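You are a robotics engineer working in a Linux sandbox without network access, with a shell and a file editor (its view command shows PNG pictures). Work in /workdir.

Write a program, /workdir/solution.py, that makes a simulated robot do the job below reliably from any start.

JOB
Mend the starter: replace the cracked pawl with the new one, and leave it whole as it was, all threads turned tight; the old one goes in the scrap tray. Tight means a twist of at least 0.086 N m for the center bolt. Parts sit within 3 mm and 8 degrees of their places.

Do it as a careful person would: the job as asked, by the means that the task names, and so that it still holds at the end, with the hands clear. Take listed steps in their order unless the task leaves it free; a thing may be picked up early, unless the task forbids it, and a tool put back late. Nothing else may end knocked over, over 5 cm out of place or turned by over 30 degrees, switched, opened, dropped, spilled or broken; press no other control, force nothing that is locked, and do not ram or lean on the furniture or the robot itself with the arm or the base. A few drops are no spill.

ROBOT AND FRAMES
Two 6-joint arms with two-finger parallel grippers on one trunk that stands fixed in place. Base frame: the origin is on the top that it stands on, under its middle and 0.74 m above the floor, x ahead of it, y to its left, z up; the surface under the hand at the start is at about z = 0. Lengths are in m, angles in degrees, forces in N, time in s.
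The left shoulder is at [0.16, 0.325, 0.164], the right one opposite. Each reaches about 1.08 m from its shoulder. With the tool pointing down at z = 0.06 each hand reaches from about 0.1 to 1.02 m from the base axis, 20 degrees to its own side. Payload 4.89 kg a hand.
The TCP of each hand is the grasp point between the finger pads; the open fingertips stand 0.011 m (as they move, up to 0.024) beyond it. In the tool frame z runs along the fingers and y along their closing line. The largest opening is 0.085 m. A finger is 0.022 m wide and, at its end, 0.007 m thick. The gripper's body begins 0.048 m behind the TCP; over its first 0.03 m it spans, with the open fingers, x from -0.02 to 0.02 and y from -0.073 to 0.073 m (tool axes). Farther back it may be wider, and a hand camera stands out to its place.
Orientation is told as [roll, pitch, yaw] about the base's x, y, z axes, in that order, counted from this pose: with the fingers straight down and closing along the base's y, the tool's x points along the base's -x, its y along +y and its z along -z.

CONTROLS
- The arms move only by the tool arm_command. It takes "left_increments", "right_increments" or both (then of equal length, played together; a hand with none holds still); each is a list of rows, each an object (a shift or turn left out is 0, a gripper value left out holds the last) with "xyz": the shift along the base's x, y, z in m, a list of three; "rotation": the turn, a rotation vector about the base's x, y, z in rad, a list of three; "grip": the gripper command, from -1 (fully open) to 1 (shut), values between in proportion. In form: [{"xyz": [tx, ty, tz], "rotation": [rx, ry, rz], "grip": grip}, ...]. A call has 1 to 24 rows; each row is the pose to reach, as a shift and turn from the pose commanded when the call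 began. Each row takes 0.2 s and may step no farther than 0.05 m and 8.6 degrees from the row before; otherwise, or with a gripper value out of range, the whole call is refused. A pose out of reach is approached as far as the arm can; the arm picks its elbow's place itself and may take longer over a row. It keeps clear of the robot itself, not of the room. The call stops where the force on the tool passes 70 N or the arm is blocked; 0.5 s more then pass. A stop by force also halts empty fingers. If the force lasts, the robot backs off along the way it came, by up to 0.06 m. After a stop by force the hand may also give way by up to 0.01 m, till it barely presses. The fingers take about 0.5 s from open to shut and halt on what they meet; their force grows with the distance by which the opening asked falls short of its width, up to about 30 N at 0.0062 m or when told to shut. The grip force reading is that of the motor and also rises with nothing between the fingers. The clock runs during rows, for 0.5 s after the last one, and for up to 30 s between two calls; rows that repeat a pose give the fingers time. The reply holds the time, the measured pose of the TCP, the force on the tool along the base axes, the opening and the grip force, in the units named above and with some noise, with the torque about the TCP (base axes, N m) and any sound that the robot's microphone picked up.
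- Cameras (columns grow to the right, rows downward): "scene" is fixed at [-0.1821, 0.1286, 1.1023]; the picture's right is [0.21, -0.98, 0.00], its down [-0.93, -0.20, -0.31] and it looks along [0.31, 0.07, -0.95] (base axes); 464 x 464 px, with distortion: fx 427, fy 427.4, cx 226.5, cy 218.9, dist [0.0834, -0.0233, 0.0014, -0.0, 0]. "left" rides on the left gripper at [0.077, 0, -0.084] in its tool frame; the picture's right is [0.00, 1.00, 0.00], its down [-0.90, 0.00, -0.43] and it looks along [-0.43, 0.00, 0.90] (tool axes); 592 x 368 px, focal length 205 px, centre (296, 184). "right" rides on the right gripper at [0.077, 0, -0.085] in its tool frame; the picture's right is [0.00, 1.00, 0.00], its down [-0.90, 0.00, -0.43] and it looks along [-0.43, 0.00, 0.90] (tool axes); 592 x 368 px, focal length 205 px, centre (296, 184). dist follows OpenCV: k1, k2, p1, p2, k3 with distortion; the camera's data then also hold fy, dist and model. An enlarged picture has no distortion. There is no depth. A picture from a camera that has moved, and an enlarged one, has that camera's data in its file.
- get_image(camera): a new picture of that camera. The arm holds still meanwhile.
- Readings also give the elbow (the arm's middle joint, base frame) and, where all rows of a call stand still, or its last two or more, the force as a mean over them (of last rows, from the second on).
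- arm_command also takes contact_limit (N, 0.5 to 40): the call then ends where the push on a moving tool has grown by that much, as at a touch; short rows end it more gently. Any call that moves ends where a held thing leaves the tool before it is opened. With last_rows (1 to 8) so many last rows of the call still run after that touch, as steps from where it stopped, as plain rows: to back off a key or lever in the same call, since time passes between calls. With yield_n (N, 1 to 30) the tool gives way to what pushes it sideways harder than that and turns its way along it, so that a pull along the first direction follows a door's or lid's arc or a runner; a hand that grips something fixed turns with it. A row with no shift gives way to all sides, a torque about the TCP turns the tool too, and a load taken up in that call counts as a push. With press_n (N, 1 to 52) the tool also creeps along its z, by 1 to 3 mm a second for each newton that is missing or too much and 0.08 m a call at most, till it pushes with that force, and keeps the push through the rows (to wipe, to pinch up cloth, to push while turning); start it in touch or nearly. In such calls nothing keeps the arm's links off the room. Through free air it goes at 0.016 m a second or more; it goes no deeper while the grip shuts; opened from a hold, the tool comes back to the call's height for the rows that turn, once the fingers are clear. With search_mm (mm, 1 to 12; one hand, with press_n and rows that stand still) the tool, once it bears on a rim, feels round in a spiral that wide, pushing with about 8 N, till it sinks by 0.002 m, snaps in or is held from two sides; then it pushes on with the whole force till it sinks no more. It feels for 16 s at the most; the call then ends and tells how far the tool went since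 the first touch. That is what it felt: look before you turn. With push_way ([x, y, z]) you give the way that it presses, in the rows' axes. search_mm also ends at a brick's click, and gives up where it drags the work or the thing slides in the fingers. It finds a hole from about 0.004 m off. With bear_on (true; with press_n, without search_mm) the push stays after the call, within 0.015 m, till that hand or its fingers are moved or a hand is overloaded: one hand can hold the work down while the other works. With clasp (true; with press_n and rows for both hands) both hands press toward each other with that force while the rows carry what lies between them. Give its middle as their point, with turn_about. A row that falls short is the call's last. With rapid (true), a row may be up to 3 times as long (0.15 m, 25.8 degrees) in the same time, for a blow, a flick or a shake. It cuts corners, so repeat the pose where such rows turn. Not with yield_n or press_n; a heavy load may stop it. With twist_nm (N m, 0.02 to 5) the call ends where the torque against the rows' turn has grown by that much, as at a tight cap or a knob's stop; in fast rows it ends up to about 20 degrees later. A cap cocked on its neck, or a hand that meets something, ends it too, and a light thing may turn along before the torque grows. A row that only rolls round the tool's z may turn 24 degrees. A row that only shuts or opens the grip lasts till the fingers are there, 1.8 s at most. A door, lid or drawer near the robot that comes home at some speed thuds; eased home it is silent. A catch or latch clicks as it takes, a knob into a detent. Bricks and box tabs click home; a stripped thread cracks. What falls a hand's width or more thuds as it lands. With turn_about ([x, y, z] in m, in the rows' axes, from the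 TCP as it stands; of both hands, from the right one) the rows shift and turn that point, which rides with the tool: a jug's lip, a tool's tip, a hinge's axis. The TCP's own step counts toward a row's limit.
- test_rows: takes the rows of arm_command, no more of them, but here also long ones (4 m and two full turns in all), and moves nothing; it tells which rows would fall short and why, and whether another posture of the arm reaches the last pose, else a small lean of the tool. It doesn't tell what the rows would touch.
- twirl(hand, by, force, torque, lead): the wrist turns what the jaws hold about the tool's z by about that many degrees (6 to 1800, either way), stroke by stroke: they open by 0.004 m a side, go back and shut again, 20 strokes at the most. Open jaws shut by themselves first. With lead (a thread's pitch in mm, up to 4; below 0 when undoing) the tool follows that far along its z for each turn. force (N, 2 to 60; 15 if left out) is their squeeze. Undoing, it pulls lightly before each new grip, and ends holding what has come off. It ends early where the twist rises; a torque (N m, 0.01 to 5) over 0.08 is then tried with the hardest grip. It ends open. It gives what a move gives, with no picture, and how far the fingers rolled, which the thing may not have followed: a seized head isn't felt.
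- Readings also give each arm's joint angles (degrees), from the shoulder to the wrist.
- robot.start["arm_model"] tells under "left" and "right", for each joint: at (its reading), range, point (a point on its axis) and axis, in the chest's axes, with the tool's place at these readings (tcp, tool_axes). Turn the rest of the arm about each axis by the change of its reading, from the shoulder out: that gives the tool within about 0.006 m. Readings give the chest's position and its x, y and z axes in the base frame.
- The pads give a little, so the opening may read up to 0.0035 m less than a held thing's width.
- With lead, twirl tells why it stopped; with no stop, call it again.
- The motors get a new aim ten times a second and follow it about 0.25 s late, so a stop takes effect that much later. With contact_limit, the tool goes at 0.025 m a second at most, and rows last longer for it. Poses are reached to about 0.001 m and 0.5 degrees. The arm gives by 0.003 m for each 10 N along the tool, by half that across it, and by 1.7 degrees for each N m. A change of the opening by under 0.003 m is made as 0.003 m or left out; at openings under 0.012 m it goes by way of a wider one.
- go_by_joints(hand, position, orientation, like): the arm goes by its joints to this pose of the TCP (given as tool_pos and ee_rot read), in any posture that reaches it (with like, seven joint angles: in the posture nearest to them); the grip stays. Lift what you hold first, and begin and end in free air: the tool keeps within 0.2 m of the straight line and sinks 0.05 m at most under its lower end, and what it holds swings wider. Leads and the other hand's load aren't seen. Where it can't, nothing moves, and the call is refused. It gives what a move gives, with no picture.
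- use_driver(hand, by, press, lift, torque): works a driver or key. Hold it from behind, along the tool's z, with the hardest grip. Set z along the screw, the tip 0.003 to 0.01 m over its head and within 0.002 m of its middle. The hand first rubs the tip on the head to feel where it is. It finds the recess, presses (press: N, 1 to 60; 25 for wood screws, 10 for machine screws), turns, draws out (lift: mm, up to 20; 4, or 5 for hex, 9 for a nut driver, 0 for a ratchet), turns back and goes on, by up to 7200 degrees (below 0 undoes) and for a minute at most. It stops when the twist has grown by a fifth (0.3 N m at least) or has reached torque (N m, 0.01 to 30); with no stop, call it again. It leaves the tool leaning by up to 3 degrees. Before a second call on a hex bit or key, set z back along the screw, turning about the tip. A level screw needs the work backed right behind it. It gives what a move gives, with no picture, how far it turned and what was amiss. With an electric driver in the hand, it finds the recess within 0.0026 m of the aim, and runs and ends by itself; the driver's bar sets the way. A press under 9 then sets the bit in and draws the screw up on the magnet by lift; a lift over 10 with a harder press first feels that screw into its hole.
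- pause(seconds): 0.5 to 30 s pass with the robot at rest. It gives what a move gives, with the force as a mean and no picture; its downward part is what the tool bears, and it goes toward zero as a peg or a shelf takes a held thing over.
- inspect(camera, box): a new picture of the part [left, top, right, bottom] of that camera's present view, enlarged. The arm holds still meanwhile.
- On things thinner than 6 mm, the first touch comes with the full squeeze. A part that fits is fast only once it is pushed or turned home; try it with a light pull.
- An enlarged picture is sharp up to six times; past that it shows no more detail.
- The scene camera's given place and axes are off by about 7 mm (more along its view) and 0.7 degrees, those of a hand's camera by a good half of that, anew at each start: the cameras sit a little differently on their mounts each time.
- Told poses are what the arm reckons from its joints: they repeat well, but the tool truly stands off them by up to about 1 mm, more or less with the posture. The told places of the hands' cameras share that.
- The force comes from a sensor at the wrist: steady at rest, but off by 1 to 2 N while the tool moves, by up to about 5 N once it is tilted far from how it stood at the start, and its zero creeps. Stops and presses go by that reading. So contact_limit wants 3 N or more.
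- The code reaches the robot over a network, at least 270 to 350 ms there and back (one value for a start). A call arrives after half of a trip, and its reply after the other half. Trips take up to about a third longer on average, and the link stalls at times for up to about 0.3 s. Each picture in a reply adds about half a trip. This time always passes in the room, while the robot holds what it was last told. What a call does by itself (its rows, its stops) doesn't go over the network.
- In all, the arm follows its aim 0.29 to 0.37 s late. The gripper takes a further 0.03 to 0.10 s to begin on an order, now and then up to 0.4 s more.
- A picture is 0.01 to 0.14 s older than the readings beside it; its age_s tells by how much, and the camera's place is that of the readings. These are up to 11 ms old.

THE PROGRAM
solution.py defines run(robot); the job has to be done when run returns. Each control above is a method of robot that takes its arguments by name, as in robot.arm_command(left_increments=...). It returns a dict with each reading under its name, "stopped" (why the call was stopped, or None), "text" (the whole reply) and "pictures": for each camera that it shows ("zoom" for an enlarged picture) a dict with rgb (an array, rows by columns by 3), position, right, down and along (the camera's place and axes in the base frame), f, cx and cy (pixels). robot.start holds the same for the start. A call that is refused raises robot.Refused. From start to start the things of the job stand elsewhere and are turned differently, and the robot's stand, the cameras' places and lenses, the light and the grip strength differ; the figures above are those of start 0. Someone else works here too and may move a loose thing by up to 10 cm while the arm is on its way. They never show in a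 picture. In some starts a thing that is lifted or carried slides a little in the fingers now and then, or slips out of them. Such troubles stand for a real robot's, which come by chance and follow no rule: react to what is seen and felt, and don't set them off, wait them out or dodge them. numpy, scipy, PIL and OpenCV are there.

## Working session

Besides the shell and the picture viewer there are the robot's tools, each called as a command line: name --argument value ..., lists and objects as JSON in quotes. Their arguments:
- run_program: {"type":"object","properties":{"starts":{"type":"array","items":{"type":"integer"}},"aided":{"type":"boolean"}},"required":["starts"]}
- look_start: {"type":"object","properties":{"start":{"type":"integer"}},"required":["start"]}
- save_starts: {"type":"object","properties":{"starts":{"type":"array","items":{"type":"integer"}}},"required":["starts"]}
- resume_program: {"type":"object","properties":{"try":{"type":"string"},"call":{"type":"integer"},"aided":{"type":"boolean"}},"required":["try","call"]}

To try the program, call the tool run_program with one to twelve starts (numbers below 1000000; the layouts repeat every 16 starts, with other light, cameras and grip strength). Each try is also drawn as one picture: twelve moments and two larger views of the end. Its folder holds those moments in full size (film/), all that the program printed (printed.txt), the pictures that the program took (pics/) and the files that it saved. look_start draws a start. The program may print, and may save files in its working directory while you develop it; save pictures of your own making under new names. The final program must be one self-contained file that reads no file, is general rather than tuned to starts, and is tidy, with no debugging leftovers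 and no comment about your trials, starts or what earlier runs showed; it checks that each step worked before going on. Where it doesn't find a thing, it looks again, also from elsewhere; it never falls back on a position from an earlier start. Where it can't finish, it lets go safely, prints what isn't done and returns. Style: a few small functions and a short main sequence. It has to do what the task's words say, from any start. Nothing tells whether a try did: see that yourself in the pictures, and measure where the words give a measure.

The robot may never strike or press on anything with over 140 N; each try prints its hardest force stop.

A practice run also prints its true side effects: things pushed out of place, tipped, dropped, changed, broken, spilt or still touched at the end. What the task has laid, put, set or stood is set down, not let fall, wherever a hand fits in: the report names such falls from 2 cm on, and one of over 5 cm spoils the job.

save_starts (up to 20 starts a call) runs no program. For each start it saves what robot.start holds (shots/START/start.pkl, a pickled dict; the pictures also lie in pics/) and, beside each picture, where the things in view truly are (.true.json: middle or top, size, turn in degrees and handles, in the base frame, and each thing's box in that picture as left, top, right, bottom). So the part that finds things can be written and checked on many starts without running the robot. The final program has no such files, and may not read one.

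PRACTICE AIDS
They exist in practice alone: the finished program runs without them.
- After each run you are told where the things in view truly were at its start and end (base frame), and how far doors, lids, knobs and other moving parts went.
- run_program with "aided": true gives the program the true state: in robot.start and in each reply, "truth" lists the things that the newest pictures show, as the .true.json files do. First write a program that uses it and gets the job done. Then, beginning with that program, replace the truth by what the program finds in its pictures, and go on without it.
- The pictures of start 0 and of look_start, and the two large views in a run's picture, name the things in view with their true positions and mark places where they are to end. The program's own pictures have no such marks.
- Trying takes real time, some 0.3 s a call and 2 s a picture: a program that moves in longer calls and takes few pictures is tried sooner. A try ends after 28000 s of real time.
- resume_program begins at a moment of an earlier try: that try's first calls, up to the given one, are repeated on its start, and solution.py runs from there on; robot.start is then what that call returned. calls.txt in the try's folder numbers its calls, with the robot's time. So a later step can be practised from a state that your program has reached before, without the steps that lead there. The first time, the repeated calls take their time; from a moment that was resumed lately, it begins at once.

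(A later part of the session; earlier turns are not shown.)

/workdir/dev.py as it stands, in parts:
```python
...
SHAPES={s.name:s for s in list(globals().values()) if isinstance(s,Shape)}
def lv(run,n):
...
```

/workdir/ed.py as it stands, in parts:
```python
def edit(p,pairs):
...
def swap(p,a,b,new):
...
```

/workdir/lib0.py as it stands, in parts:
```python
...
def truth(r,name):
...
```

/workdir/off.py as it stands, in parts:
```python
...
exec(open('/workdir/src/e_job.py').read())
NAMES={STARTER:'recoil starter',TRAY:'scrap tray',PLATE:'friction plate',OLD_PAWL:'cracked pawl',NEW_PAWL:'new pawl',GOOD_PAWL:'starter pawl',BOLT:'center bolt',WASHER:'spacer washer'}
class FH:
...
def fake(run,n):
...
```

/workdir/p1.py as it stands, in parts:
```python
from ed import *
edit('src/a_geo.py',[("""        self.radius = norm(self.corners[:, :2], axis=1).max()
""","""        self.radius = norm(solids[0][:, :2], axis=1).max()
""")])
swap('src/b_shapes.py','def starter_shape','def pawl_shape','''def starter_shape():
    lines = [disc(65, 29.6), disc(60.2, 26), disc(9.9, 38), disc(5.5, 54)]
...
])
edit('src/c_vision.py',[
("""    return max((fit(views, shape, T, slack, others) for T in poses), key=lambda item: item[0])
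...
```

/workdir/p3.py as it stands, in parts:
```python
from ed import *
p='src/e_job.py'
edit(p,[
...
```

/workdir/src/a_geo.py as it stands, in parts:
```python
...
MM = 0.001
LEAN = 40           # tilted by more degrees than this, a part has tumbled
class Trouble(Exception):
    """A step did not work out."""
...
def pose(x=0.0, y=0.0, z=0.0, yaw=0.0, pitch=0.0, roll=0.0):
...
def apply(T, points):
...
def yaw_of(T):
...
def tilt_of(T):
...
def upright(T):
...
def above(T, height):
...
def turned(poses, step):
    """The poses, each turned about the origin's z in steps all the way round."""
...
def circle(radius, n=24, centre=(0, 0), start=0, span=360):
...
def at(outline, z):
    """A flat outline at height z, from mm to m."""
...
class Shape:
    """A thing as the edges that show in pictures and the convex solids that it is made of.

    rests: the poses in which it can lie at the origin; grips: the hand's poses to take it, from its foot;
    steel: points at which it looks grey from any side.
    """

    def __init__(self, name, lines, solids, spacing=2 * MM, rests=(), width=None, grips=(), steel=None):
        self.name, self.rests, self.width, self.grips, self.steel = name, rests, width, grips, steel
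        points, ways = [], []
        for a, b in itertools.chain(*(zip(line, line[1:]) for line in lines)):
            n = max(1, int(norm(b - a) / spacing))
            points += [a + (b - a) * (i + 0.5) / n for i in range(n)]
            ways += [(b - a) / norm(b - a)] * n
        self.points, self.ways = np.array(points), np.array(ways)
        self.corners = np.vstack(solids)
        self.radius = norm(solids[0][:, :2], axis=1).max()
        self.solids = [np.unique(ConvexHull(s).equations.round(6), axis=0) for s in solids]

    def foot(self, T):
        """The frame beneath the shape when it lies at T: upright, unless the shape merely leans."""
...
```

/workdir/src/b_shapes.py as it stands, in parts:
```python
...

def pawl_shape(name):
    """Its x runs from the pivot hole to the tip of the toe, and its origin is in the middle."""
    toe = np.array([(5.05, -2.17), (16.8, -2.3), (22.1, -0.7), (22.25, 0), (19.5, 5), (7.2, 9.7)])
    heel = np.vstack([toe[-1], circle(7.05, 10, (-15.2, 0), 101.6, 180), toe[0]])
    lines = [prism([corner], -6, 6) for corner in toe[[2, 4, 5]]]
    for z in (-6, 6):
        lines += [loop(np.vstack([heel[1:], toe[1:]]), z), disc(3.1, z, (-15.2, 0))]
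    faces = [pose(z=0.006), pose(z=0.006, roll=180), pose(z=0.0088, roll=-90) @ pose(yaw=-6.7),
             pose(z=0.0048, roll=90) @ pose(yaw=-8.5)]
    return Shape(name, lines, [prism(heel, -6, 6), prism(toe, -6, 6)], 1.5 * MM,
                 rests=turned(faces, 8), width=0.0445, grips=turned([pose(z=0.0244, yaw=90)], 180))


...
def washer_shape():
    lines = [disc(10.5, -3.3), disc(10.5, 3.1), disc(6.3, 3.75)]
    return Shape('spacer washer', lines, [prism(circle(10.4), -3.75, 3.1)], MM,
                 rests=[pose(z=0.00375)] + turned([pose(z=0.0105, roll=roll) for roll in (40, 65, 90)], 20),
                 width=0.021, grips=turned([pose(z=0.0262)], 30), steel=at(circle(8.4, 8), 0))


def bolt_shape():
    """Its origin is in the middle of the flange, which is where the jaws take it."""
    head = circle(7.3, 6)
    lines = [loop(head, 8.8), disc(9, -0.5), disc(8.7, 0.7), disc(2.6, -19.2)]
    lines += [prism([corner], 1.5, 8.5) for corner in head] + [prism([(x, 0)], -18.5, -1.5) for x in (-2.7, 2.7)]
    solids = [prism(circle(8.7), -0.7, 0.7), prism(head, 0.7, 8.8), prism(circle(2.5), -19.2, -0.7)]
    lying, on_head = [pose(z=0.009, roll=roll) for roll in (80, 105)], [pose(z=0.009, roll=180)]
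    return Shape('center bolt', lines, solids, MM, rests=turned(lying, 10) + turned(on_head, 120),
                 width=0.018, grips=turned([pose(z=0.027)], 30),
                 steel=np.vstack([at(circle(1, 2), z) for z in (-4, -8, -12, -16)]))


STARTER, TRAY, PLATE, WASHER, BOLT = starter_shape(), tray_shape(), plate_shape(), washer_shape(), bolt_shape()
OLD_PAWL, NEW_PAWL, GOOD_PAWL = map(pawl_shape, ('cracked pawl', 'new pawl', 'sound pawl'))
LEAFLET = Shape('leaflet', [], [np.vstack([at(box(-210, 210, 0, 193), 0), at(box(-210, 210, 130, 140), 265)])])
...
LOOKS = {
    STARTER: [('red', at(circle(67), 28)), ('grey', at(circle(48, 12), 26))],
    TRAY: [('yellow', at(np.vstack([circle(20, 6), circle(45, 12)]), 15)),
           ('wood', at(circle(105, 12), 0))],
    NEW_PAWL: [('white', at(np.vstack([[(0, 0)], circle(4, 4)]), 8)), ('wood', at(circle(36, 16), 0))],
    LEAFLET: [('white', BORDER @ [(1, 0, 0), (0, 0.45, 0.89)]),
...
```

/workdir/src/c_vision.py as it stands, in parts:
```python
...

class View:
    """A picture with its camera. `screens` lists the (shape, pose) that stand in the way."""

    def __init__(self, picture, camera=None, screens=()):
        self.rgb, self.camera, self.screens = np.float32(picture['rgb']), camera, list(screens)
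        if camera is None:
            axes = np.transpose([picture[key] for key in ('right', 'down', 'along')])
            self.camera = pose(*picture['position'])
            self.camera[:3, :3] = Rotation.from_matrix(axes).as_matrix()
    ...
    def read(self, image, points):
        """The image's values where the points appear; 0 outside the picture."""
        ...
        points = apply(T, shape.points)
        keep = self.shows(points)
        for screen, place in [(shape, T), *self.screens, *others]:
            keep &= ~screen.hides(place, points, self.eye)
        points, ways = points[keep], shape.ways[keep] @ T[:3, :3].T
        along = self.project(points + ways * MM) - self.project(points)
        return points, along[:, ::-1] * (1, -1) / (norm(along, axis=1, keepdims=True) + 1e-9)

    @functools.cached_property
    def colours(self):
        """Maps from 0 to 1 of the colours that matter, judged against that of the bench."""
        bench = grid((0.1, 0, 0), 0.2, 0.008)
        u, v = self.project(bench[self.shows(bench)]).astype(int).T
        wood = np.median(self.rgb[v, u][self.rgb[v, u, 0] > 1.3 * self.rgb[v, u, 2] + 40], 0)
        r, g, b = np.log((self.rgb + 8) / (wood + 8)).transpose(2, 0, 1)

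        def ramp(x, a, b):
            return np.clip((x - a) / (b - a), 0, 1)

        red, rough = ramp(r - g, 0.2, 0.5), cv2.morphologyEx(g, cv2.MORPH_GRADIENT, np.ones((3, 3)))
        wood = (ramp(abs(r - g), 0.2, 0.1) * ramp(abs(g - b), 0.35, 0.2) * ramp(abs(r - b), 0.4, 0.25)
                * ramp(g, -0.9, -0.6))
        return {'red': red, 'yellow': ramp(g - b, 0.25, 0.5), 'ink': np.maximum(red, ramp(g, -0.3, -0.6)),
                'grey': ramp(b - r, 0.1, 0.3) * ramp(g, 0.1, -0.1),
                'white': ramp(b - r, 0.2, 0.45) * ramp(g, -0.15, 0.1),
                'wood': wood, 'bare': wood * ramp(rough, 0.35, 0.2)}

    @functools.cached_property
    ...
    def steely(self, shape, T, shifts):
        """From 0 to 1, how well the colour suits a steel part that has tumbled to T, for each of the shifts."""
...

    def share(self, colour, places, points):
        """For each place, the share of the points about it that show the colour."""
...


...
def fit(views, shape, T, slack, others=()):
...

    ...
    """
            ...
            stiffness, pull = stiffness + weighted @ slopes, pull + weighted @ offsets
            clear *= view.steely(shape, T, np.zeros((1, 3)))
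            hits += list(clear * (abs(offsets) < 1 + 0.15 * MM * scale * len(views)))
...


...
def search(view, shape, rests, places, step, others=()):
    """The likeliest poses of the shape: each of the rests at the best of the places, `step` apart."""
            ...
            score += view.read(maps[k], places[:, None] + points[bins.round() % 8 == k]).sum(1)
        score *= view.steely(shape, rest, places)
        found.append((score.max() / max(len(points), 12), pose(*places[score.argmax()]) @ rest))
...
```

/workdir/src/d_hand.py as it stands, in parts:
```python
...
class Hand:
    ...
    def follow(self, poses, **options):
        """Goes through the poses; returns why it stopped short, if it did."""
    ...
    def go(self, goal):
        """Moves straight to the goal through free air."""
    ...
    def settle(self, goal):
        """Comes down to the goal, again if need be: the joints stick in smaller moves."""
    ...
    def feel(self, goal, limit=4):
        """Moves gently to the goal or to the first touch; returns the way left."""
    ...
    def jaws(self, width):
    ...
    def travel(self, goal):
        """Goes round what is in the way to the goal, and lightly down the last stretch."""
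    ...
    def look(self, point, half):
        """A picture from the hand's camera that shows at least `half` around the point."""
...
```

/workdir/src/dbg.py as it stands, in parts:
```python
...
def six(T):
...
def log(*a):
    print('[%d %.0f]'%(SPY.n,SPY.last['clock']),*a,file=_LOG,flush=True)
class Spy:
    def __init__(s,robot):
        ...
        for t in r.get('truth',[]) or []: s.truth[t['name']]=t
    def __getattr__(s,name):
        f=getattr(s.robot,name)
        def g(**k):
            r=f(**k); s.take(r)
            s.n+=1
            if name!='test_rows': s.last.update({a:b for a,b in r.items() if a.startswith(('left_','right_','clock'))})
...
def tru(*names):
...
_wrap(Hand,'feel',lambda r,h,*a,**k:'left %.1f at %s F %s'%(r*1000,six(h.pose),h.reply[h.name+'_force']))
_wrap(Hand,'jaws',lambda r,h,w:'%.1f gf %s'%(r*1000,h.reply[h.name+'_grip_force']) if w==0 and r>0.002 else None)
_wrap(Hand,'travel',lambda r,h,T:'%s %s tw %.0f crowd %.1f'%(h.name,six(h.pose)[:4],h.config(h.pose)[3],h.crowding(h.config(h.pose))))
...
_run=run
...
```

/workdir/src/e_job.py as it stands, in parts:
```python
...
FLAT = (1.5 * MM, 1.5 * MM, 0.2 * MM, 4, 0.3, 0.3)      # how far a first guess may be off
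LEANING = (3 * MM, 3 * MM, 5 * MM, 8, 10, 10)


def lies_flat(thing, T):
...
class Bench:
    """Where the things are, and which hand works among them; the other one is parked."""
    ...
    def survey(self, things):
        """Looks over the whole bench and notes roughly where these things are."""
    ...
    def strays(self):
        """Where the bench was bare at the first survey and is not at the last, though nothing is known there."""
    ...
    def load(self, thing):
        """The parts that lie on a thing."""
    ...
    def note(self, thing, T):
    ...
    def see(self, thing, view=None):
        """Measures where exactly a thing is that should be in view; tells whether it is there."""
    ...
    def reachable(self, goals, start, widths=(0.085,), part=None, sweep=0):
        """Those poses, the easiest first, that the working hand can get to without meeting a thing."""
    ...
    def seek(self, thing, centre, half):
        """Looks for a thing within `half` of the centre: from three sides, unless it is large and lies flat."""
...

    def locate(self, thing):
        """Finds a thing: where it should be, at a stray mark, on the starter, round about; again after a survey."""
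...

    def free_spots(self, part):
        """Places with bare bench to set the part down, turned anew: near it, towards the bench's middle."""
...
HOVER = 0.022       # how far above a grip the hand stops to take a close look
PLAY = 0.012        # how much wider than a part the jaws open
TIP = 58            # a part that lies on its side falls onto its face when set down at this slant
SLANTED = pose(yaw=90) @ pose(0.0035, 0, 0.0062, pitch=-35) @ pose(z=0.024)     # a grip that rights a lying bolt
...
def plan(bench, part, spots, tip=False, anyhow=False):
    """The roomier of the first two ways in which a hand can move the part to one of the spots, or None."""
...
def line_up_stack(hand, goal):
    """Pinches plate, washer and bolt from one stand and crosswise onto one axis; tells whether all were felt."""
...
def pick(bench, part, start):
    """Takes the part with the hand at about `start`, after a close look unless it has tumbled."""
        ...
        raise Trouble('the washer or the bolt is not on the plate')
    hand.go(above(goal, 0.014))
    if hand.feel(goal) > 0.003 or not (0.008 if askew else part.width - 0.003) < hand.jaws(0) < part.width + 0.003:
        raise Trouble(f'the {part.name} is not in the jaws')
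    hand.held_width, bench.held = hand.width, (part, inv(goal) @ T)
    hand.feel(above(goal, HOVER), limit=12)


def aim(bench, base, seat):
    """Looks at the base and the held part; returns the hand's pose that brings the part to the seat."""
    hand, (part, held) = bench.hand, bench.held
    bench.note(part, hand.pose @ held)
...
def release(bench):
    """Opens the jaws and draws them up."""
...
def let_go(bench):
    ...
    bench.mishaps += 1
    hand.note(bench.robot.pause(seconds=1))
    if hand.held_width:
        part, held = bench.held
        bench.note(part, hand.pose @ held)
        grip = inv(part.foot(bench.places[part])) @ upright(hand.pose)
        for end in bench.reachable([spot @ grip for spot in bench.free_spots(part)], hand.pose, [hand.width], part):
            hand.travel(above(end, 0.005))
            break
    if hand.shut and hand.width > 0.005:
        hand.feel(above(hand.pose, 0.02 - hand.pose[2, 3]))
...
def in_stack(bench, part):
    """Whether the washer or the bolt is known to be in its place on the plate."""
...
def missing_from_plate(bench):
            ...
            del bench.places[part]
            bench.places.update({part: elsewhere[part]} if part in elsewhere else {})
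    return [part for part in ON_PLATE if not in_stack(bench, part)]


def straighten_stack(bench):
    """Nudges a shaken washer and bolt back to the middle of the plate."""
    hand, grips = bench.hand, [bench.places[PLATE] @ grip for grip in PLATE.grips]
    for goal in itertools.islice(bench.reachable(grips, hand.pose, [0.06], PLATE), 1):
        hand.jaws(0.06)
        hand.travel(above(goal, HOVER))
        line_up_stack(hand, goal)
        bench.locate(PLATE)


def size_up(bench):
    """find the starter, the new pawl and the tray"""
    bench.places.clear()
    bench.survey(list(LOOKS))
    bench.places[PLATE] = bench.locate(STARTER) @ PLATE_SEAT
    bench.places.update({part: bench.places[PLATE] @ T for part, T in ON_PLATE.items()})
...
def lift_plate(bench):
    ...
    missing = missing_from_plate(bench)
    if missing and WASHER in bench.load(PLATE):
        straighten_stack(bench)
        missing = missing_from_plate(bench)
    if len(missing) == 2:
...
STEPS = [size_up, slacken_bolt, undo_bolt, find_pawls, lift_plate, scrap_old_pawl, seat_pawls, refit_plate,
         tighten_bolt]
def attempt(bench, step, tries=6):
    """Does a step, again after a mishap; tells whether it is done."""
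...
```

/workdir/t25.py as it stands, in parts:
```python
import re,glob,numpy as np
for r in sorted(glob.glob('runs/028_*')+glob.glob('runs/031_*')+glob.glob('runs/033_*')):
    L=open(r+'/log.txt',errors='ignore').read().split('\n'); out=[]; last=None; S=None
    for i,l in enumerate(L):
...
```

```bash
cd /workdir; cat dev.py | head -30; cat > t26.py <<'EOF'
from off import *
import glob,re
pts=at(np.array([(-6,0),(0,2),(6,2),(11,2),(15,1)]),0)
for run in sorted(glob.glob('runs/033_*')+glob.glob('runs/028_*')):
    o={}
    for l in open(run+'/log.txt',errors='ignore'):
        m=re.search(r'best_fit v(\d+) (new pawl|sound pawl|cracked pawl) (\d\.\d\d)',l)
        if m and float(m[3])>0.7:
            v,d=lv(run[5:],int(m[1])); T=d['T']; t=d['truth'].get(NAMES[SHAPES[m[2]]])
            ok=t and norm(np.array(t['centre'])-T[:3,3])<0.008
            c=[v.read(np.ascontiguousarray(v.rgb[...,k]),apply(T,pts)) for k in range(3)]
            o.setdefault((m[2][0],bool(ok)),[]).append(np.median(c,1))
    print(run[5:].replace('_start','_'),' '.join('%s%s B%d-%d r/b%.2f'%(k[0],'' if k[1] else '!',min(x[2] for x in v),max(x[2] for x in v),np.median([np.log(x[0]/x[2]) for x in v])) for k,v in o.items()))
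EOF
python t26.py
```

```text
import json,glob,pickle,time
exec(''.join(open('/workdir/src/'+f).read() for f in ['a_geo.py','b_shapes.py','c_vision.py']))
np.set_printoptions(precision=4,suppress=True,linewidth=160)
def load(f):
    f=f.replace('.png','').replace('.json','')
    c=json.load(open(f+'.json')); c['rgb']=cv2.imread(f+'.png')[:,:,::-1].copy()
    if 'dist' in c:
        K=np.array([[c['f'],0,c['cx']-.5],[0,c['fy'],c['cy']-.5],[0,0,1]]); c['rgb']=cv2.undistort(c['rgb'],K,np.array(c['dist']))
    return c
def things(i):
    th={}
    for f in glob.glob(f'/workdir/shots/{i}/pics/*.true.json'):
        for t in json.load(open(f))['things']: th[t['name']]=t
    return th
def six(T):
    e=Rotation.from_matrix(T[:3,:3]).as_euler('xyz',degrees=True); return np.round(np.r_[T[:3,3]*1000,e[::-1]],2)
def draw(view,items,z=2,others=()):
    im=cv2.resize(view.rgb[:,:,::-1].astype('uint8'),None,fx=z,fy=z,interpolation=cv2.INTER_CUBIC)
    for sh,T in items:
        p,n=view.edges(sh,T,[o for o in list(items)+list(others) if o[1] is not T])
        if not len(p): continue
        o,c=nearest_edges(view,p,n,2)
        for (u,v),oo,cc in zip(view.project(p),o,c): cv2.circle(im,(int((u+.5)*z),int((v+.5)*z)),1,(0,255,0) if cc>.5 and abs(oo)<1.3 else (255,0,255),-1)
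    return im
def mont(ims,cols,out='/workdir/m.png'):
    h=max(i.shape[0] for i in ims); w=max(i.shape[1] for i in ims); m=np.zeros(((len(ims)+cols-1)//cols*h,cols*w,3),np.uint8)
    for k,i in enumerate(ims): m[k//cols*h:k//cols*h+i.shape[0],k%cols*w:k%cols*w+i.shape[1]]=i
    cv2.imwrite(out,m)
exec(open('/workdir/src/d_hand.py').read())
def runviews(run):
028_33 c B42-96 r/b0.75 n B169-237 r/b0.11
028_34 c B52-97 r/b0.70 n B164-254 r/b0.05
028_35 c B46-78 r/b0.72 n B161-221 r/b0.12
028_37 c B39-90 r/b0.64 n B149-219 r/b0.08
028_38 c B34-58 r/b0.87 n B84-150 r/b0.22
028_40 c B42-98 r/b0.71 n B130-220 r/b0.10
028_41 c B18-106 r/b0.65 n B194-233 r/b0.03
028_42 c B48-111 r/b0.75 n B168-249 r/b0.12
028_44 c B56-101 r/b0.63 n B139-236 r/b0.10
028_45 c B55-97 r/b0.80 n B167-252 r/b0.15
028_46 c B72-108 r/b0.65 n B165-254 r/b-0.00
028_47 c B56-86 r/b0.70 n B159-222 r/b0.09
033_0 c B53-97 r/b0.57 n B165-234 r/b0.00 s B219-236 r/b0.02
033_13 c B31-71 r/b0.75 n B144-187 r/b0.14 s B195-195 r/b0.13
033_19 c B36-87 r/b0.76 n B146-193 r/b0.12 s B202-225 r/b0.11
033_23 c B29-85 r/b0.73 n B104-220 r/b0.10 s B196-217 r/b0.10
033_4 c B38-81 r/b0.80 n B141-228 r/b0.23 s B217-217 r/b0.15
033_41 c B20-122 r/b0.66 n B166-254 r/b0.04 n! B67-67 r/b0.60 s B195-237 r/b0.05
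033_44 c B57-94 r/b0.63 n B194-194 r/b0.04 n! B7-74 r/b0.06
033_45 c B33-85 r/b0.81 n B191-230 r/b0.19 s B237-237 r/b0.07
033_53 c B36-68 r/b0.77 n B80-189 r/b0.13 s B139-157 r/b0.12
033_55 c B47-116 r/b0.64 n B163-254 r/b0.06 s B255-255 r/b0.00
033_56 c B43-71 r/b0.70 n B138-225 r/b0.09 s B216-254 r/b0.02
033_7 c B44-78 r/b0.66 n B126-205 r/b0.06 s B152-191 r/b0.07
```

```bash
cd /workdir; cat > t26.py <<'EOF'
from off import *
import glob,re
pts=at(np.array([(-6,0),(0,2),(6,2),(11,2),(15,1)]),0)
R=[]
for run in sorted(glob.glob('runs/033_*')+glob.glob('runs/028_*')+glob.glob('runs/031_*')):
    for l in open(run+'/log.txt',errors='ignore'):
        m=re.search(r'best_fit v(\d+) (new pawl|sound pawl) (\d\.\d\d)',l)
        if m and float(m[3])>0.65:
            v,d=lv(run[5:],int(m[1])); T=d['T']; t=d['truth'].get(NAMES[SHAPES[m[2]]])
            ok=bool(t and norm(np.array(t['centre'])-T[:3,3])<0.008)
            c=np.array([v.read(np.ascontiguousarray(v.rgb[...,k]),apply(T,pts)) for k in range(3)]).mean(1)
            R.append((ok,c[2],c[2]/np.percentile(v.rgb[...,1],90),c[2]/np.percentile(v.rgb[...,0],75),np.log((c[0]+8)/(c[2]+8)),float(m[3]),run[5:]+':'+m[1]))
for ok in (True,False):
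    for r in sorted([r for r in R if r[0]==ok],key=lambda r:r[2] if ok else -r[2])[:12]: print(ok,*['%.2f'%x for x in r[1:6]],r[6])
print(max(r[4] for r in R if r[0]),len(R))
EOF
python t26.py
```

```text
True 84.46 0.73 0.70 0.29 0.91 028_start38:25
True 104.41 0.76 0.84 0.17 0.91 033_start23:28
True 142.11 0.77 0.70 0.21 0.97 028_start42:22
True 121.55 0.78 0.83 0.13 0.89 031_start62:23
True 140.61 0.82 0.88 0.11 0.92 031_start59:23
True 139.02 0.83 0.78 0.14 0.93 028_start44:24
True 121.67 0.83 0.89 0.18 0.97 028_start40:23
True 156.61 0.86 0.89 0.12 0.95 031_start55:34
True 75.46 0.86 0.88 0.19 0.94 033_start53:24
True 156.16 0.86 0.90 0.12 0.95 031_start55:36
True 164.41 0.87 0.92 0.11 0.93 028_start46:23
True 160.75 0.87 0.91 0.12 0.95 031_start55:30
False 87.72 0.71 0.72 0.54 0.97 031_start55:79
False 89.11 0.66 0.64 0.62 0.92 031_start55:65
False 90.82 0.64 0.51 0.56 0.94 031_start55:63
False 89.17 0.63 0.50 0.57 0.97 031_start55:62
False 88.33 0.62 0.50 0.57 0.94 031_start55:64
False 67.28 0.61 0.52 0.02 0.77 033_start44:39
False 84.63 0.59 0.48 0.56 0.94 031_start55:61
False 74.41 0.58 0.50 0.01 0.76 033_start44:46
False 83.11 0.58 0.60 0.66 0.91 031_start55:72
False 69.65 0.58 0.50 0.02 0.71 033_start44:52
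False 74.92 0.58 0.49 0.01 0.80 033_start44:40
False 70.12 0.57 0.49 0.02 0.78 033_start44:34
0.29298985 260
```

```bash
cd /workdir; cat > t27.py <<'EOF'
from off import *
import glob,re
pts=at(np.array([(-6,0),(0,2),(6,2),(11,2),(15,1)]),0)
R=[];P=[]
for run in sorted(glob.glob('runs/033_*')+glob.glob('runs/028_*')+glob.glob('runs/031_*')):
    L=open(run+'/log.txt',errors='ignore').read().split('\n')
    for i,l in enumerate(L):
        m=re.search(r'best_fit v(\d+) (new pawl|sound pawl|cracked pawl) (\d\.\d\d)',l)
        if m and float(m[3])>0.65:
            v,d=lv(run[5:],int(m[1])); T=d['T']; t=d['truth'].get(NAMES[SHAPES[m[2]]])
            ok=bool(t and norm(np.array(t['centre'])-T[:3,3])<0.008)
            r,g,b=v.rgb.transpose(2,0,1); grey=v.greyness
            w=grey*np.clip((b/np.median(r)-0.55)/0.2,0,1) if m[2][0]!='c' else 1-grey
            R.append((m[2][0]=='c',ok,v.read(np.float32(w),apply(T,pts)).mean(),run[6:].replace('start','')+':'+m[1]))
        m=re.search(r'best_fit v(\d+) center bolt (\d\.\d\d)',l)
        if m and i+1<len(L) and 'spacer washer' in L[i+1] and run[5:8]!='028':
            v,d=lv(run[5:],int(m[1])); pl=dict(d['others'])[PLATE]; tw=d['truth'].get('spacer washer')
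            on=norm(np.array(tw['centre'])[:2]-pl[:2,3])*1000
            P.append((round(on),'%.2f'%v.read(v.greyness,apply(pl,at(circle(9),15))).mean()))
for c in (False,True):
  for ok in (True,False):
    print(c,ok,' '.join('%.2f@%s'%r[2:] for r in sorted([r for r in R if r[:2]==(c,ok)],key=lambda r:r[2] if ok else -r[2])[:7]))
print(' '.join('%d:%s'%p for p in sorted(P)))
EOF
python t27.py
```

```text
False True 0.69@28_42:22 0.69@33_41:35 0.78@31_50:22 0.80@28_45:26 0.80@33_45:23 0.81@31_48:28 0.82@28_37:23
False False 0.25@33_44:39 0.03@31_55:60 0.03@31_55:79 0.02@31_55:63 0.02@31_55:62 0.02@31_55:64 0.02@33_44:46
True True 0.61@28_47:15 0.61@28_46:15 0.62@31_59:15 0.63@31_62:15 0.70@28_34:15 0.76@28_42:16 0.77@31_48:22
True False 0.00@31_55:18 0.00@31_55:19 0.00@31_55:21 0.00@31_55:23 0.00@31_55:24
0:0.24 0:0.30 0:0.51 0:0.59 0:0.61 0:0.61 0:0.61 0:0.64 0:0.66 0:0.66 0:0.66 0:0.68 0:0.69 0:0.71 0:0.90 0:0.92 0:0.95 0:1.00 1:0.28 1:0.41 1:0.47 1:0.47 1:0.48 1:0.51 1:0.52 1:0.52 1:0.54 1:0.54 1:0.59 1:0.60 1:0.66 1:0.76 1:0.79 1:0.82 1:0.89 1:0.92 1:0.92 1:0.93 1:0.94 2:0.91 2:0.97 3:0.42 4:0.37 4:0.49 4:0.58 5:0.20 5:0.37 5:0.37 5:0.38 8:0.38 8:0.42 8:0.43 31:0.00 35:0.00 35:0.00 38:0.34 41:0.03 41:0.23 41:0.77 53:0.00 54:0.00 54:0.00 54:0.00 86:0.00 89:0.00 163:0.00 163:0.00 163:0.00 163:0.00 163:0.00 246:0.00 246:0.00 246:0.00
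```

```bash
cd /workdir; cat > p4.py <<'EOF'
from ed import *
edit('src/a_geo.py',[
("""    steel: points at which it looks grey from any side.
""","""    tint: its colour, which shows from any side at the points of its core.
"""),
("grips=(), steel=None):\n        self.name, self.rests, self.width, self.grips, self.steel = name, rests, width, grips, steel\n",
 "grips=(), tint=None, core=None):\n        self.name, self.rests, self.width, self.grips = name, rests, width, grips\n        self.tint, self.core = tint, core\n")])
edit('src/b_shapes.py',[
("def pawl_shape(name):","def pawl_shape(name, tint):"),
("""                 rests=turned(faces, 8), width=0.0445, grips=turned([pose(z=0.0244, yaw=90)], 180))
""","""                 rests=turned(faces, 8), width=0.0445, grips=turned([pose(z=0.0244, yaw=90)], 180),
                 tint=tint, core=at([(-6, 0), (0, 2), (6, 2), (11, 2), (15, 1)], 0))
"""),
("steel=at(circle(8.4, 8), 0))","tint='grey', core=at(circle(8.4, 8), 0))"),
("steel=np.vstack([at(circle(1, 2), z)","tint='grey', core=np.vstack([at(circle(1, 2), z)"),
("map(pawl_shape, ('cracked pawl', 'new pawl', 'sound pawl'))","map(pawl_shape, ('cracked pawl', 'new pawl', 'sound pawl'), ('tan', 'white', 'white'))"),
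])
swap('src/c_vision.py','    @functools.cached_property\n    def greyness','    def share(','''    @functools.cached_property
    def tints(self):
        """Maps from 0 to 1 of the parts' colours in a close view."""
        r, _, b = self.rgb.transpose(2, 0, 1)
        grey = ramp(np.log((r + 8) / (b + 8)), 0.48, 0.3)
        return {'grey': grey, 'tan': 1 - grey, 'white': grey * ramp(b / np.median(r + 1), 0.55, 0.75)}

    def suits(self, shape, T, shifts):
        """From 0 to 1, how well the colour suits a part at T, for each shift. Steel counts only once tumbled."""
        if shape.tint is None or shape.tint == 'grey' and tilt_of(T) < LEAN:
            return 1
        return ramp(self.read(self.tints[shape.tint], shifts[:, None] + apply(T, shape.core)).mean(1), 0, 0.55)

''')
edit('src/c_vision.py',[
("""transpose(2, 0, 1)

        def ramp(x, a, b):
            return np.clip((x - a) / (b - a), 0, 1)

        red,""","""transpose(2, 0, 1)
        red,"""),
("class View:","def ramp(x, zero, one):\n    return np.clip((x - zero) / (one - zero), 0, 1)\n\n\nclass View:"),
("clear *= view.steely(","clear *= view.suits("),("score *= view.steely(","score *= view.suits(")])
p='src/e_job.py'
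swap(p,'    def locate(self','    def free_spots','''    def areas(self, thing):
        """Where to look for a thing, and how widely; the whole round twice, with a new survey between."""
        for _ in range(2):
            believed = self.places.get(thing, self.places.get(PLATE))
            yield believed, 0.05
            if self.hand.reply['clock'] > PATIENCE:
                return
            yield from ((stray, 0.03) for stray in self.strays())
            yield from ((self.places[STARTER], 0.07), (believed, 0.11))
            self.survey([thing] if thing in LOOKS else [])

    def locate(self, thing):
        """Finds a thing and returns its pose."""
        if thing in self.load(STARTER):
            self.locate(STARTER)
            if self.see(thing):
                return self.places[thing]
        for centre, half in self.areas(thing):
            if self.seek(thing, centre, half) and (half < 0.1 or self.seek(thing, self.places[thing], 0.02)):
                return self.places[thing]
        raise Trouble(f'the {thing.name} is not to be found')

''')
edit(p,[
("LEANING = (3 * MM, 3 * MM, 5 * MM, 8, 10, 10)\n","LEANING = (3 * MM, 3 * MM, 5 * MM, 8, 10, 10)\nPATIENCE = 2000     # after so many seconds no wide search is begun\n"),
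("""    hand.go(above(goal, 0.014))
    if hand.feel(goal) > 0.003 or not (0.008 if askew else part.width - 0.003) < hand.jaws(0) < part.width + 0.003:
        raise Trouble(f'the {part.name} is not in the jaws')
    hand.held_width, bench.held = hand.width, (part, inv(goal) @ T)
    hand.feel(above(goal, HOVER), limit=12)
""","""    hand.go(above(goal, 0.014))
    least = 0.008 if askew else part.width - 0.003
    if hand.feel(goal) > 0.003 or not least < hand.jaws(SQUEEZE.get(part, 0)) < part.width + 0.003:
        raise Trouble(f'the {part.name} is not in the jaws')
    hand.held_width, bench.held = hand.width, (part, inv(goal) @ T)
    if hand.feel(above(goal, HOVER), limit=12) > 0.008:
        hand.feel(goal)
        release(bench)
        raise Trouble(f'the {part.name} does not come up')
"""),
("TIP = 58 ","SQUEEZE = {PLATE: 0.023}    # a full grip on the plate's hub that cannot close on the washer above it\nTIP = 58 "),
("""    hand.note(bench.robot.pause(seconds=1))
    if hand.held_width:
        part, held = bench.held
        bench.note(part, hand.pose @ held)
        grip = inv(part.foot(bench.places[part])) @ upright(hand.pose)
        for end in bench.reachable([spot @ grip for spot in bench.free_spots(part)], hand.pose, [hand.width], part):
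            hand.travel(above(end, 0.005))
            break
    if hand.shut""","""    with contextlib.suppress(Trouble):
        hand.note(bench.robot.pause(seconds=1))
        if hand.held_width:
            part, held = bench.held
            bench.note(part, hand.pose @ held)
            grip = inv(part.foot(bench.places[part])) @ upright(hand.pose)
            ends = [spot @ grip for spot in bench.free_spots(part)]
            for end in itertools.islice(bench.reachable(ends, hand.pose, [hand.width], part), 1):
                hand.travel(above(end, 0.005))
    if hand.held_width or hand.shut"""),
("""            bench.places.update({part: elsewhere[part]} if part in elsewhere else {})
""","""            bench.places.update({part: elsewhere[part]} if part in elsewhere else {})
        if in_stack(bench, BOLT):
            break
"""),
("""    if missing and WASHER in bench.load(PLATE):
        straighten_stack(bench)
""","""    if missing and straighten_stack(bench):
"""),
])
swap(p,'def straighten_stack','def size_up','''def straighten_stack(bench):
    """Nudges whatever steel lies on the plate back to its middle; tells whether there was any."""
    hand, plate = bench.hand, bench.places[PLATE]
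    view = hand.look(plate[:3, 3], 0.035)
    if view.read(view.tints['grey'], apply(plate, at(circle(9), 15))).mean() > 0.15:
        for goal in bench.reachable([plate @ grip for grip in PLATE.grips], hand.pose, [0.06], PLATE):
            hand.jaws(0.06)
            hand.travel(above(goal, HOVER))
            line_up_stack(hand, goal)
            bench.locate(PLATE)
            return True
    return False


''')
edit('src/dbg.py',[("if w==0 and r>0.002","if w in (0,0.023) and r>0.002"),
("    def __getattr__(s,name):\n        f=getattr(s.robot,name)\n        def g(**k):\n","    def __getattr__(s,name):\n        f=getattr(s.robot,name)\n        def g(**k):\n            if s.last['clock']>CAP: raise RuntimeError('CAP')\n"),
("class Spy:","CAP=1800\nclass Spy:")])
EOF
python p4.py; awk 'length>120{print FILENAME":"FNR": "$0}' src/[a-e]_*.py; grep -n "hand.held_width or hand.shut" -A3 src/e_job.py
```

```text
308:    if hand.held_width or hand.shut and hand.width > 0.005:
309-        hand.feel(above(hand.pose, 0.02 - hand.pose[2, 3]))
310-    release(bench)
311-    hand.rise(CLEAR_Z)
```

```bash
cd /workdir; cat > e13.py <<'EOF'
def exp(robot):
    c=SPY.truth['recoil starter']['centre']
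    if min(np.hypot(c[0]-x,c[1]-y) for x,y in ((0.144,-0.146),(0.043,-0.195)))<0.002: return _run(robot)
    b=Bench(robot)
    for s in STEPS[:4]: attempt(b,s)
    b.locate(PLATE); way=plan(b,PLATE,b.free_spots(PLATE)); pick(b,PLATE,way[0]); h=b.hand
    seat=inv(upright(b.places[STARTER]))@PLATE.foot(above(h.pose,-HOVER)@b.held[1]); seat[:3,3]=0,0,0.038
    out=[]
    for k in range(40):
        if SPY.last['clock']>1000: break
        d=[0,0.5,1.0,1.5][k%4]; g0=aim(b,STARTER,seat); goal=g0@pose(*circle(d*MM,1,start=137.5*k)[0])
        h.settle(above(goal,0.018)); left=h.feel(above(goal,-0.002)); o='%g:%.0f'%(d,left*1000)
        for _ in range(3):
            if left>0.004:
                t=SPY.last['clock']; h.follow([h.aim]*5,press_n=8,search_mm=2); left=(h.pose-goal)[2,3]+0.002
                log('SEARCH',six(inv(g0)@h.pose),h.reply[h.name+'_force'],h.reply['text'][:300].replace('\n','|')); o+='>%.0f(%.0fs)'%(left*1000,SPY.last['clock']-t)
        h.look(h.pose[:3,3],0.05); log('RESULT',o,tru('center bolt','spacer washer','friction plate','recoil starter'))
        bo,wa=SPY.truth['center bolt'],SPY.truth['spacer washer']
        if left<0.004 and (bo['centre'][2]>0.0605 or wa['centre'][2]>0.0555): o+='!b%.0f,w%.0f'%(bo['centre'][2]*1000,wa['centre'][2]*1000)
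        out.append(o)
        if bo['tilt']>20: break
        h.feel(pose(*h.pose[:2,3],goal[2,3]+HOVER,yaw_of(goal)),limit=12)
    open('ins.txt','w').write(' '.join(out))
EOF
sh mk.sh src/e_job.py src/dbg.py e13.py; python - <<'EOF'
from off import *
for run,n in (('033_start44',28),('033_start44',21),('028_start42',22),('028_start47',15)):
    b,v,d=fake(run,n); print(run,n,d['shape'],round(d['score'],2),b.see(SHAPES[d['shape']],v),LAST[-1])
EOF
```

```text
033_start44 28 new pawl 0.95 False 0.0
033_start44 21 starter 1.0 True 1.0
028_start42 22 new pawl 0.97 True 0.96
028_start47 15 cracked pawl 0.92 True 0.89
```

run_program --starts '[44,7,55,8,40,33,42,47,45,2]' --aided true

```text
start 44: the program ran to its end; ended at 851 s after 393 calls; force stops 0; side effects: none; picture: runs/034_start44/film.png
truly, at the start (base frame, m): recoil starter middle [0.144, -0.146, 0.027], turned 86.0 degrees; new pawl middle [-0.009, -0.152, 0.006], turned 81.0 degrees; starter pawl middle [0.134, -0.151, 0.032], turned -94.0 degrees; friction plate middle [0.16, -0.147, 0.044], turned 86.0 degrees; spacer washer middle [0.16, -0.147, 0.054], turned 86.0 degrees; center bolt middle [0.16, -0.147, 0.053], turned 86.0 degrees; cracked pawl middle [0.187, -0.143, 0.032], turned 86.0 degrees; scrap top [0.015, 0.17, 0.004], turned 90.0 degrees
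truly, at the end (base frame, m): recoil starter middle [0.145, -0.142, 0.027], turned 76.0 degrees; new pawl middle [0.186, -0.147, 0.032], turned 77.0 degrees; starter pawl middle [0.134, -0.145, 0.032], turned -104.0 degrees; friction plate middle [0.161, -0.146, 0.044], turned 29.0 degrees; spacer washer middle [0.161, -0.146, 0.054], turned 29.0 degrees; center bolt middle [0.161, -0.146, 0.053], turned 151.0 degrees; cracked pawl middle [0.014, 0.146, 0.01], turned 42.0 degrees
The starter is mended.
end 850.4 cpu 35

start 7: the program ran to its end; ended at 939 s after 418 calls; force stops 0; side effects: none; picture: runs/034_start7/film.png
truly, at the start (base frame, m): recoil starter middle [0.043, -0.195, 0.027], turned 137.0 degrees; new pawl middle [0.242, -0.12, 0.006], turned -92.0 degrees; friction plate middle [0.054, -0.183, 0.044], turned 137.0 degrees; spacer washer middle [0.054, -0.183, 0.054], turned 137.0 degrees; center bolt middle [0.054, -0.183, 0.053], turned 137.0 degrees; cracked pawl middle [0.068, -0.16, 0.032], turned 137.0 degrees
truly, at the end (base frame, m): recoil starter middle [0.045, -0.194, 0.027], turned 137.0 degrees; new pawl middle [0.069, -0.16, 0.032], turned 138.0 degrees; starter pawl middle [0.042, -0.205, 0.032], turned -42.0 degrees; friction plate middle [0.055, -0.182, 0.044], turned 170.0 degrees; spacer washer middle [0.056, -0.182, 0.054], turned 167.0 degrees; center bolt middle [0.056, -0.182, 0.053], turned -60.0 degrees; cracked pawl middle [0.014, 0.146, 0.01], turned 43.0 degrees
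The starter is mended.
end 938.4 cpu 35

start 55: the program ran to its end; ended at 932 s after 436 calls; force stops 0; side effects: none; picture: runs/034_start55/film.png
truly, at the start (base frame, m): recoil starter middle [0.043, -0.195, 0.027], turned 137.0 degrees; new pawl middle [0.242, -0.12, 0.006], turned -92.0 degrees; friction plate middle [0.054, -0.183, 0.044], turned 137.0 degrees; spacer washer middle [0.054, -0.183, 0.054], turned 137.0 degrees; center bolt middle [0.054, -0.183, 0.053], turned 137.0 degrees; cracked pawl middle [0.068, -0.16, 0.032], turned 137.0 degrees
truly, at the end (base frame, m): recoil starter middle [0.043, -0.195, 0.027], turned 138.0 degrees; new pawl middle [0.067, -0.16, 0.032], turned 138.0 degrees; starter pawl middle [0.04, -0.205, 0.032], turned -42.0 degrees; friction plate middle [0.053, -0.183, 0.044], turned 171.0 degrees; spacer washer middle [0.053, -0.183, 0.054], turned 170.0 degrees; center bolt middle [0.054, -0.182, 0.053], turned -58.0 degrees; cracked pawl middle [0.015, 0.143, 0.01], turned 162.0 degrees
The starter is mended.
end 932.1 cpu 37

start 8: the program ran to its end; ended at 1003 s after 442 calls; force stops 2, the hardest at 70 N; side effects: rs plate is still touched; picture: runs/034_start8/film.png
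truly, at the start (base frame, m): recoil starter middle [0.173, 0.022, 0.027], turned -84.0 degrees; new pawl middle [0.136, -0.173, 0.006], turned -123.0 degrees; starter pawl middle [0.182, 0.029, 0.032], turned 96.0 degrees; friction plate middle [0.157, 0.021, 0.044], turned -84.0 degrees; spacer washer middle [0.157, 0.021, 0.054], turned -84.0 degrees; center bolt middle [0.157, 0.021, 0.053], turned -84.0 degrees; cracked pawl middle [0.132, 0.013, 0.032], turned -84.0 degrees; scrap top [0.009, -0.192, 0.004], turned -89.0 degrees; recoil starter leaflet middle [0.432, 0.106, 0.133], turned -88.0 degrees
truly, at the end (base frame, m): recoil starter middle [0.143, 0.008, 0.027], turned -72.0 degrees; new pawl middle [0.136, -0.173, 0.006], turned -123.0 degrees; starter pawl middle [0.15, 0.016, 0.032], turned 109.0 degrees; friction plate middle [0.128, 0.003, 0.067], turned -56.0 degrees; spacer washer middle [0.128, 0.003, 0.076], turned -56.0 degrees; center bolt middle [0.128, 0.003, 0.076], turned 97.0 degrees; cracked pawl middle [0.105, -0.011, 0.032], turned -70.0 degrees; scrap top [0.009, -0.192, 0.004], turned -89.0 degrees; scrap tray middle [0.009, -0.192, 0.015], turned -89.0 degrees; recoil starter leaflet middle [0.432, 0.106, 0.133], turned -88.0 degrees
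end 1002.5 cpu 29

start 40: the program ran to its end; ended at 1005 s after 475 calls; force stops 0; side effects: rs plate is still touched; picture: runs/034_start40/film.png
truly, at the start (base frame, m): recoil starter middle [0.173, 0.022, 0.027], turned -84.0 degrees; new pawl middle [0.136, -0.173, 0.006], turned -123.0 degrees; starter pawl middle [0.182, 0.029, 0.032], turned 96.0 degrees; friction plate middle [0.157, 0.021, 0.044], turned -84.0 degrees; spacer washer middle [0.157, 0.021, 0.054], turned -84.0 degrees; center bolt middle [0.157, 0.021, 0.053], turned -84.0 degrees; cracked pawl middle [0.132, 0.013, 0.032], turned -84.0 degrees; scrap top [0.009, -0.192, 0.004], turned -89.0 degrees; recoil starter leaflet middle [0.432, 0.106, 0.133], turned -88.0 degrees
truly, at the end (base frame, m): recoil starter middle [0.146, 0.012, 0.027], turned -73.0 degrees; new pawl middle [0.136, -0.173, 0.006], turned -123.0 degrees; starter pawl middle [0.153, 0.02, 0.032], turned 107.0 degrees; friction plate middle [0.13, 0.008, 0.064], turned -74.0 degrees; spacer washer middle [0.131, 0.008, 0.073], turned -75.0 degrees; center bolt middle [0.131, 0.007, 0.073], turned 75.0 degrees; cracked pawl middle [0.108, -0.005, 0.032], turned -73.0 degrees; scrap top [0.009, -0.192, 0.004], turned -89.0 degrees; scrap tray middle [0.009, -0.192, 0.015], turned -89.0 degrees; recoil starter leaflet middle [0.432, 0.106, 0.133], turned -88.0 degrees
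end 1005.2 cpu 30

start 33: the program ran to its end; ended at 1010 s after 478 calls; force stops 0; side effects: rs plate is still touched; picture: runs/034_start33/film.png
truly, at the start (base frame, m): recoil starter middle [0.16, 0.223, 0.027], turned -66.0 degrees; friction plate middle [0.145, 0.216, 0.044], turned -66.0 degrees; electrical tape roll middle [0.529, -0.03, 0.57], turned -87.0 degrees; recoil starter leaflet middle [0.451, 0.035, 0.133], turned -83.0 degrees; silicone spray can middle [0.529, 0.47, 0.661], turned -86.0 degrees; oil filter middle [0.529, -0.24, 0.601], turned -92.0 degrees
truly, at the end (base frame, m): recoil starter middle [0.136, 0.207, 0.027], turned -66.0 degrees; new pawl middle [-0.001, -0.098, 0.006], turned 67.0 degrees; starter pawl middle [0.142, 0.216, 0.032], turned 115.0 degrees; friction plate middle [0.121, 0.2, 0.066], turned -66.0 degrees; spacer washer middle [0.122, 0.2, 0.076], turned -68.0 degrees; center bolt middle [0.121, 0.2, 0.075], turned 65.0 degrees; cracked pawl middle [0.1, 0.185, 0.032], turned -65.0 degrees; recoil starter leaflet middle [0.451, 0.035, 0.133], turned -83.0 degrees
end 1010.0 cpu 29

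start 42: the program ran to its end; ended at 1026 s after 445 calls; force stops 0; side effects: rs plate is still touched; picture: runs/034_start42/film.png
truly, at the start (base frame, m): recoil starter middle [0.043, 0.2, 0.027], turned -88.0 degrees; new pawl middle [-0.122, 0.089, 0.006], turned 129.0 degrees; friction plate middle [0.026, 0.2, 0.044], turned -88.0 degrees; spacer washer middle [0.026, 0.2, 0.054], turned -88.0 degrees; center bolt middle [0.026, 0.2, 0.053], turned -88.0 degrees; cracked pawl middle [0.001, 0.193, 0.032], turned -88.0 degrees; scrap top [0.035, -0.17, 0.004], turned -90.0 degrees; recoil starter leaflet middle [0.319, 0.152, 0.133], turned -108.0 degrees; scrap tray middle [0.035, -0.17, 0.015], turned -90.0 degrees
truly, at the end (base frame, m): recoil starter middle [0.019, 0.187, 0.027], turned -85.0 degrees; new pawl middle [-0.122, 0.089, 0.006], turned 129.0 degrees; starter pawl middle [0.028, 0.193, 0.032], turned 96.0 degrees; friction plate middle [0.003, 0.186, 0.064], turned -99.0 degrees; spacer washer middle [0.003, 0.186, 0.073], turned -105.0 degrees; center bolt middle [0.003, 0.186, 0.073], turned 12.0 degrees; cracked pawl middle [-0.022, 0.178, 0.032], turned -84.0 degrees; scrap top [0.035, -0.17, 0.004], turned -90.0 degrees; recoil starter leaflet middle [0.319, 0.152, 0.133], turned -108.0 degrees; scrap tray middle [0.035, -0.17, 0.015], turned -90.0 degrees
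end 1025.8 cpu 29

start 47: the program ran to its end; ended at 1027 s after 499 calls; force stops 0; side effects: rs plate is still touched; picture: runs/034_start47/film.png
truly, at the start (base frame, m): recoil starter middle [0.155, -0.177, 0.027], turned 142.0 degrees; new pawl middle [-0.008, -0.079, 0.006], turned 147.0 degrees; starter pawl middle [0.153, -0.188, 0.032], turned -38.0 degrees; friction plate middle [0.165, -0.164, 0.044], turned 142.0 degrees; spacer washer middle [0.165, -0.164, 0.054], turned 142.0 degrees; center bolt middle [0.165, -0.164, 0.053], turned 142.0 degrees; cracked pawl middle [0.176, -0.14, 0.032], turned 142.0 degrees; scrap top [0.015, 0.17, 0.004], turned 90.0 degrees
truly, at the end (base frame, m): recoil starter middle [0.155, -0.168, 0.027], turned 144.0 degrees; starter pawl middle [0.155, -0.179, 0.032], turned -35.0 degrees; friction plate middle [0.165, -0.155, 0.044], turned 146.0 degrees; spacer washer middle [0.165, -0.155, 0.054], turned 146.0 degrees; center bolt middle [0.165, -0.159, 0.061], turned -31.0 degrees; cracked pawl middle [0.175, -0.131, 0.032], turned 145.0 degrees; scrap top [0.015, 0.17, 0.004], turned 90.0 degrees; scrap tray middle [0.015, 0.17, 0.015], turned 90.0 degrees; recoil starter leaflet middle [-0.191, -0.03, 0.133], turned 99.0 degrees
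end 1026.3 cpu 31

start 45: the program ran to its end; ended at 1006 s after 470 calls; force stops 0; side effects: rs plate is still touched; picture: runs/034_start45/film.png
truly, at the start (base frame, m): recoil starter middle [0.053, -0.239, 0.027], turned 97.0 degrees; new pawl middle [0.209, 0.03, 0.006], turned 175.0 degrees; friction plate middle [0.069, -0.237, 0.044], turned 97.0 degrees; spacer washer middle [0.069, -0.237, 0.054], turned 97.0 degrees; center bolt middle [0.069, -0.237, 0.053], turned 97.0 degrees; cracked pawl middle [0.094, -0.228, 0.032], turned 97.0 degrees; scrap top [0.015, 0.17, 0.004], turned 90.0 degrees
truly, at the end (base frame, m): recoil starter middle [0.07, -0.225, 0.027], turned 98.0 degrees; new pawl middle [0.209, 0.03, 0.006], turned 175.0 degrees; starter pawl middle [0.062, -0.231, 0.032], turned -82.0 degrees; friction plate middle [0.086, -0.223, 0.066], turned 96.0 degrees; spacer washer middle [0.086, -0.223, 0.075], turned 97.0 degrees; center bolt middle [0.086, -0.223, 0.075], turned -154.0 degrees; cracked pawl middle [0.111, -0.213, 0.032], turned 98.0 degrees; scrap top [0.015, 0.17, 0.004], turned 90.0 degrees; recoil starter leaflet middle [-0.212, -0.055, 0.133], turned 86.0 degrees; scrap tray middle [0.015, 0.17, 0.015], turned 90.0 degrees
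end 1005.4 cpu 29

start 2: the program ran to its end; ended at 654 s after 311 calls; force stops 0; side effects: rs plate is still touched; picture: runs/034_start2/film.png
truly, at the start (base frame, m): recoil starter middle [0.036, -0.176, 0.027], turned 99.0 degrees; new pawl middle [0.134, 0.11, 0.006], turned -21.0 degrees; starter pawl middle [0.028, -0.183, 0.032], turned -81.0 degrees; friction plate middle [0.052, -0.173, 0.044], turned 99.0 degrees; spacer washer middle [0.052, -0.173, 0.054], turned 99.0 degrees; center bolt middle [0.052, -0.173, 0.053], turned 99.0 degrees; cracked pawl middle [0.077, -0.164, 0.032], turned 99.0 degrees; scrap top [0.015, 0.22, 0.004], turned 90.0 degrees
truly, at the end (base frame, m): recoil starter middle [0.041, -0.173, 0.027], turned 98.0 degrees; new pawl middle [0.134, 0.11, 0.006], turned -21.0 degrees; starter pawl middle [0.033, -0.18, 0.032], turned -81.0 degrees; friction plate middle [0.058, -0.171, 0.044], turned 98.0 degrees; spacer washer middle [0.057, -0.171, 0.054], turned 98.0 degrees; center bolt middle [0.054, -0.169, 0.061], turned -139.0 degrees; cracked pawl middle [0.082, -0.161, 0.032], turned 99.0 degrees; scrap top [0.015, 0.22, 0.004], turned 90.0 degrees; recoil starter leaflet middle [-0.262, -0.135, 0.133], turned 87.0 degrees; scrap tray middle [0.015, 0.22, 0.015], turned 90.0 degrees
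end 653.5 cpu 22
```

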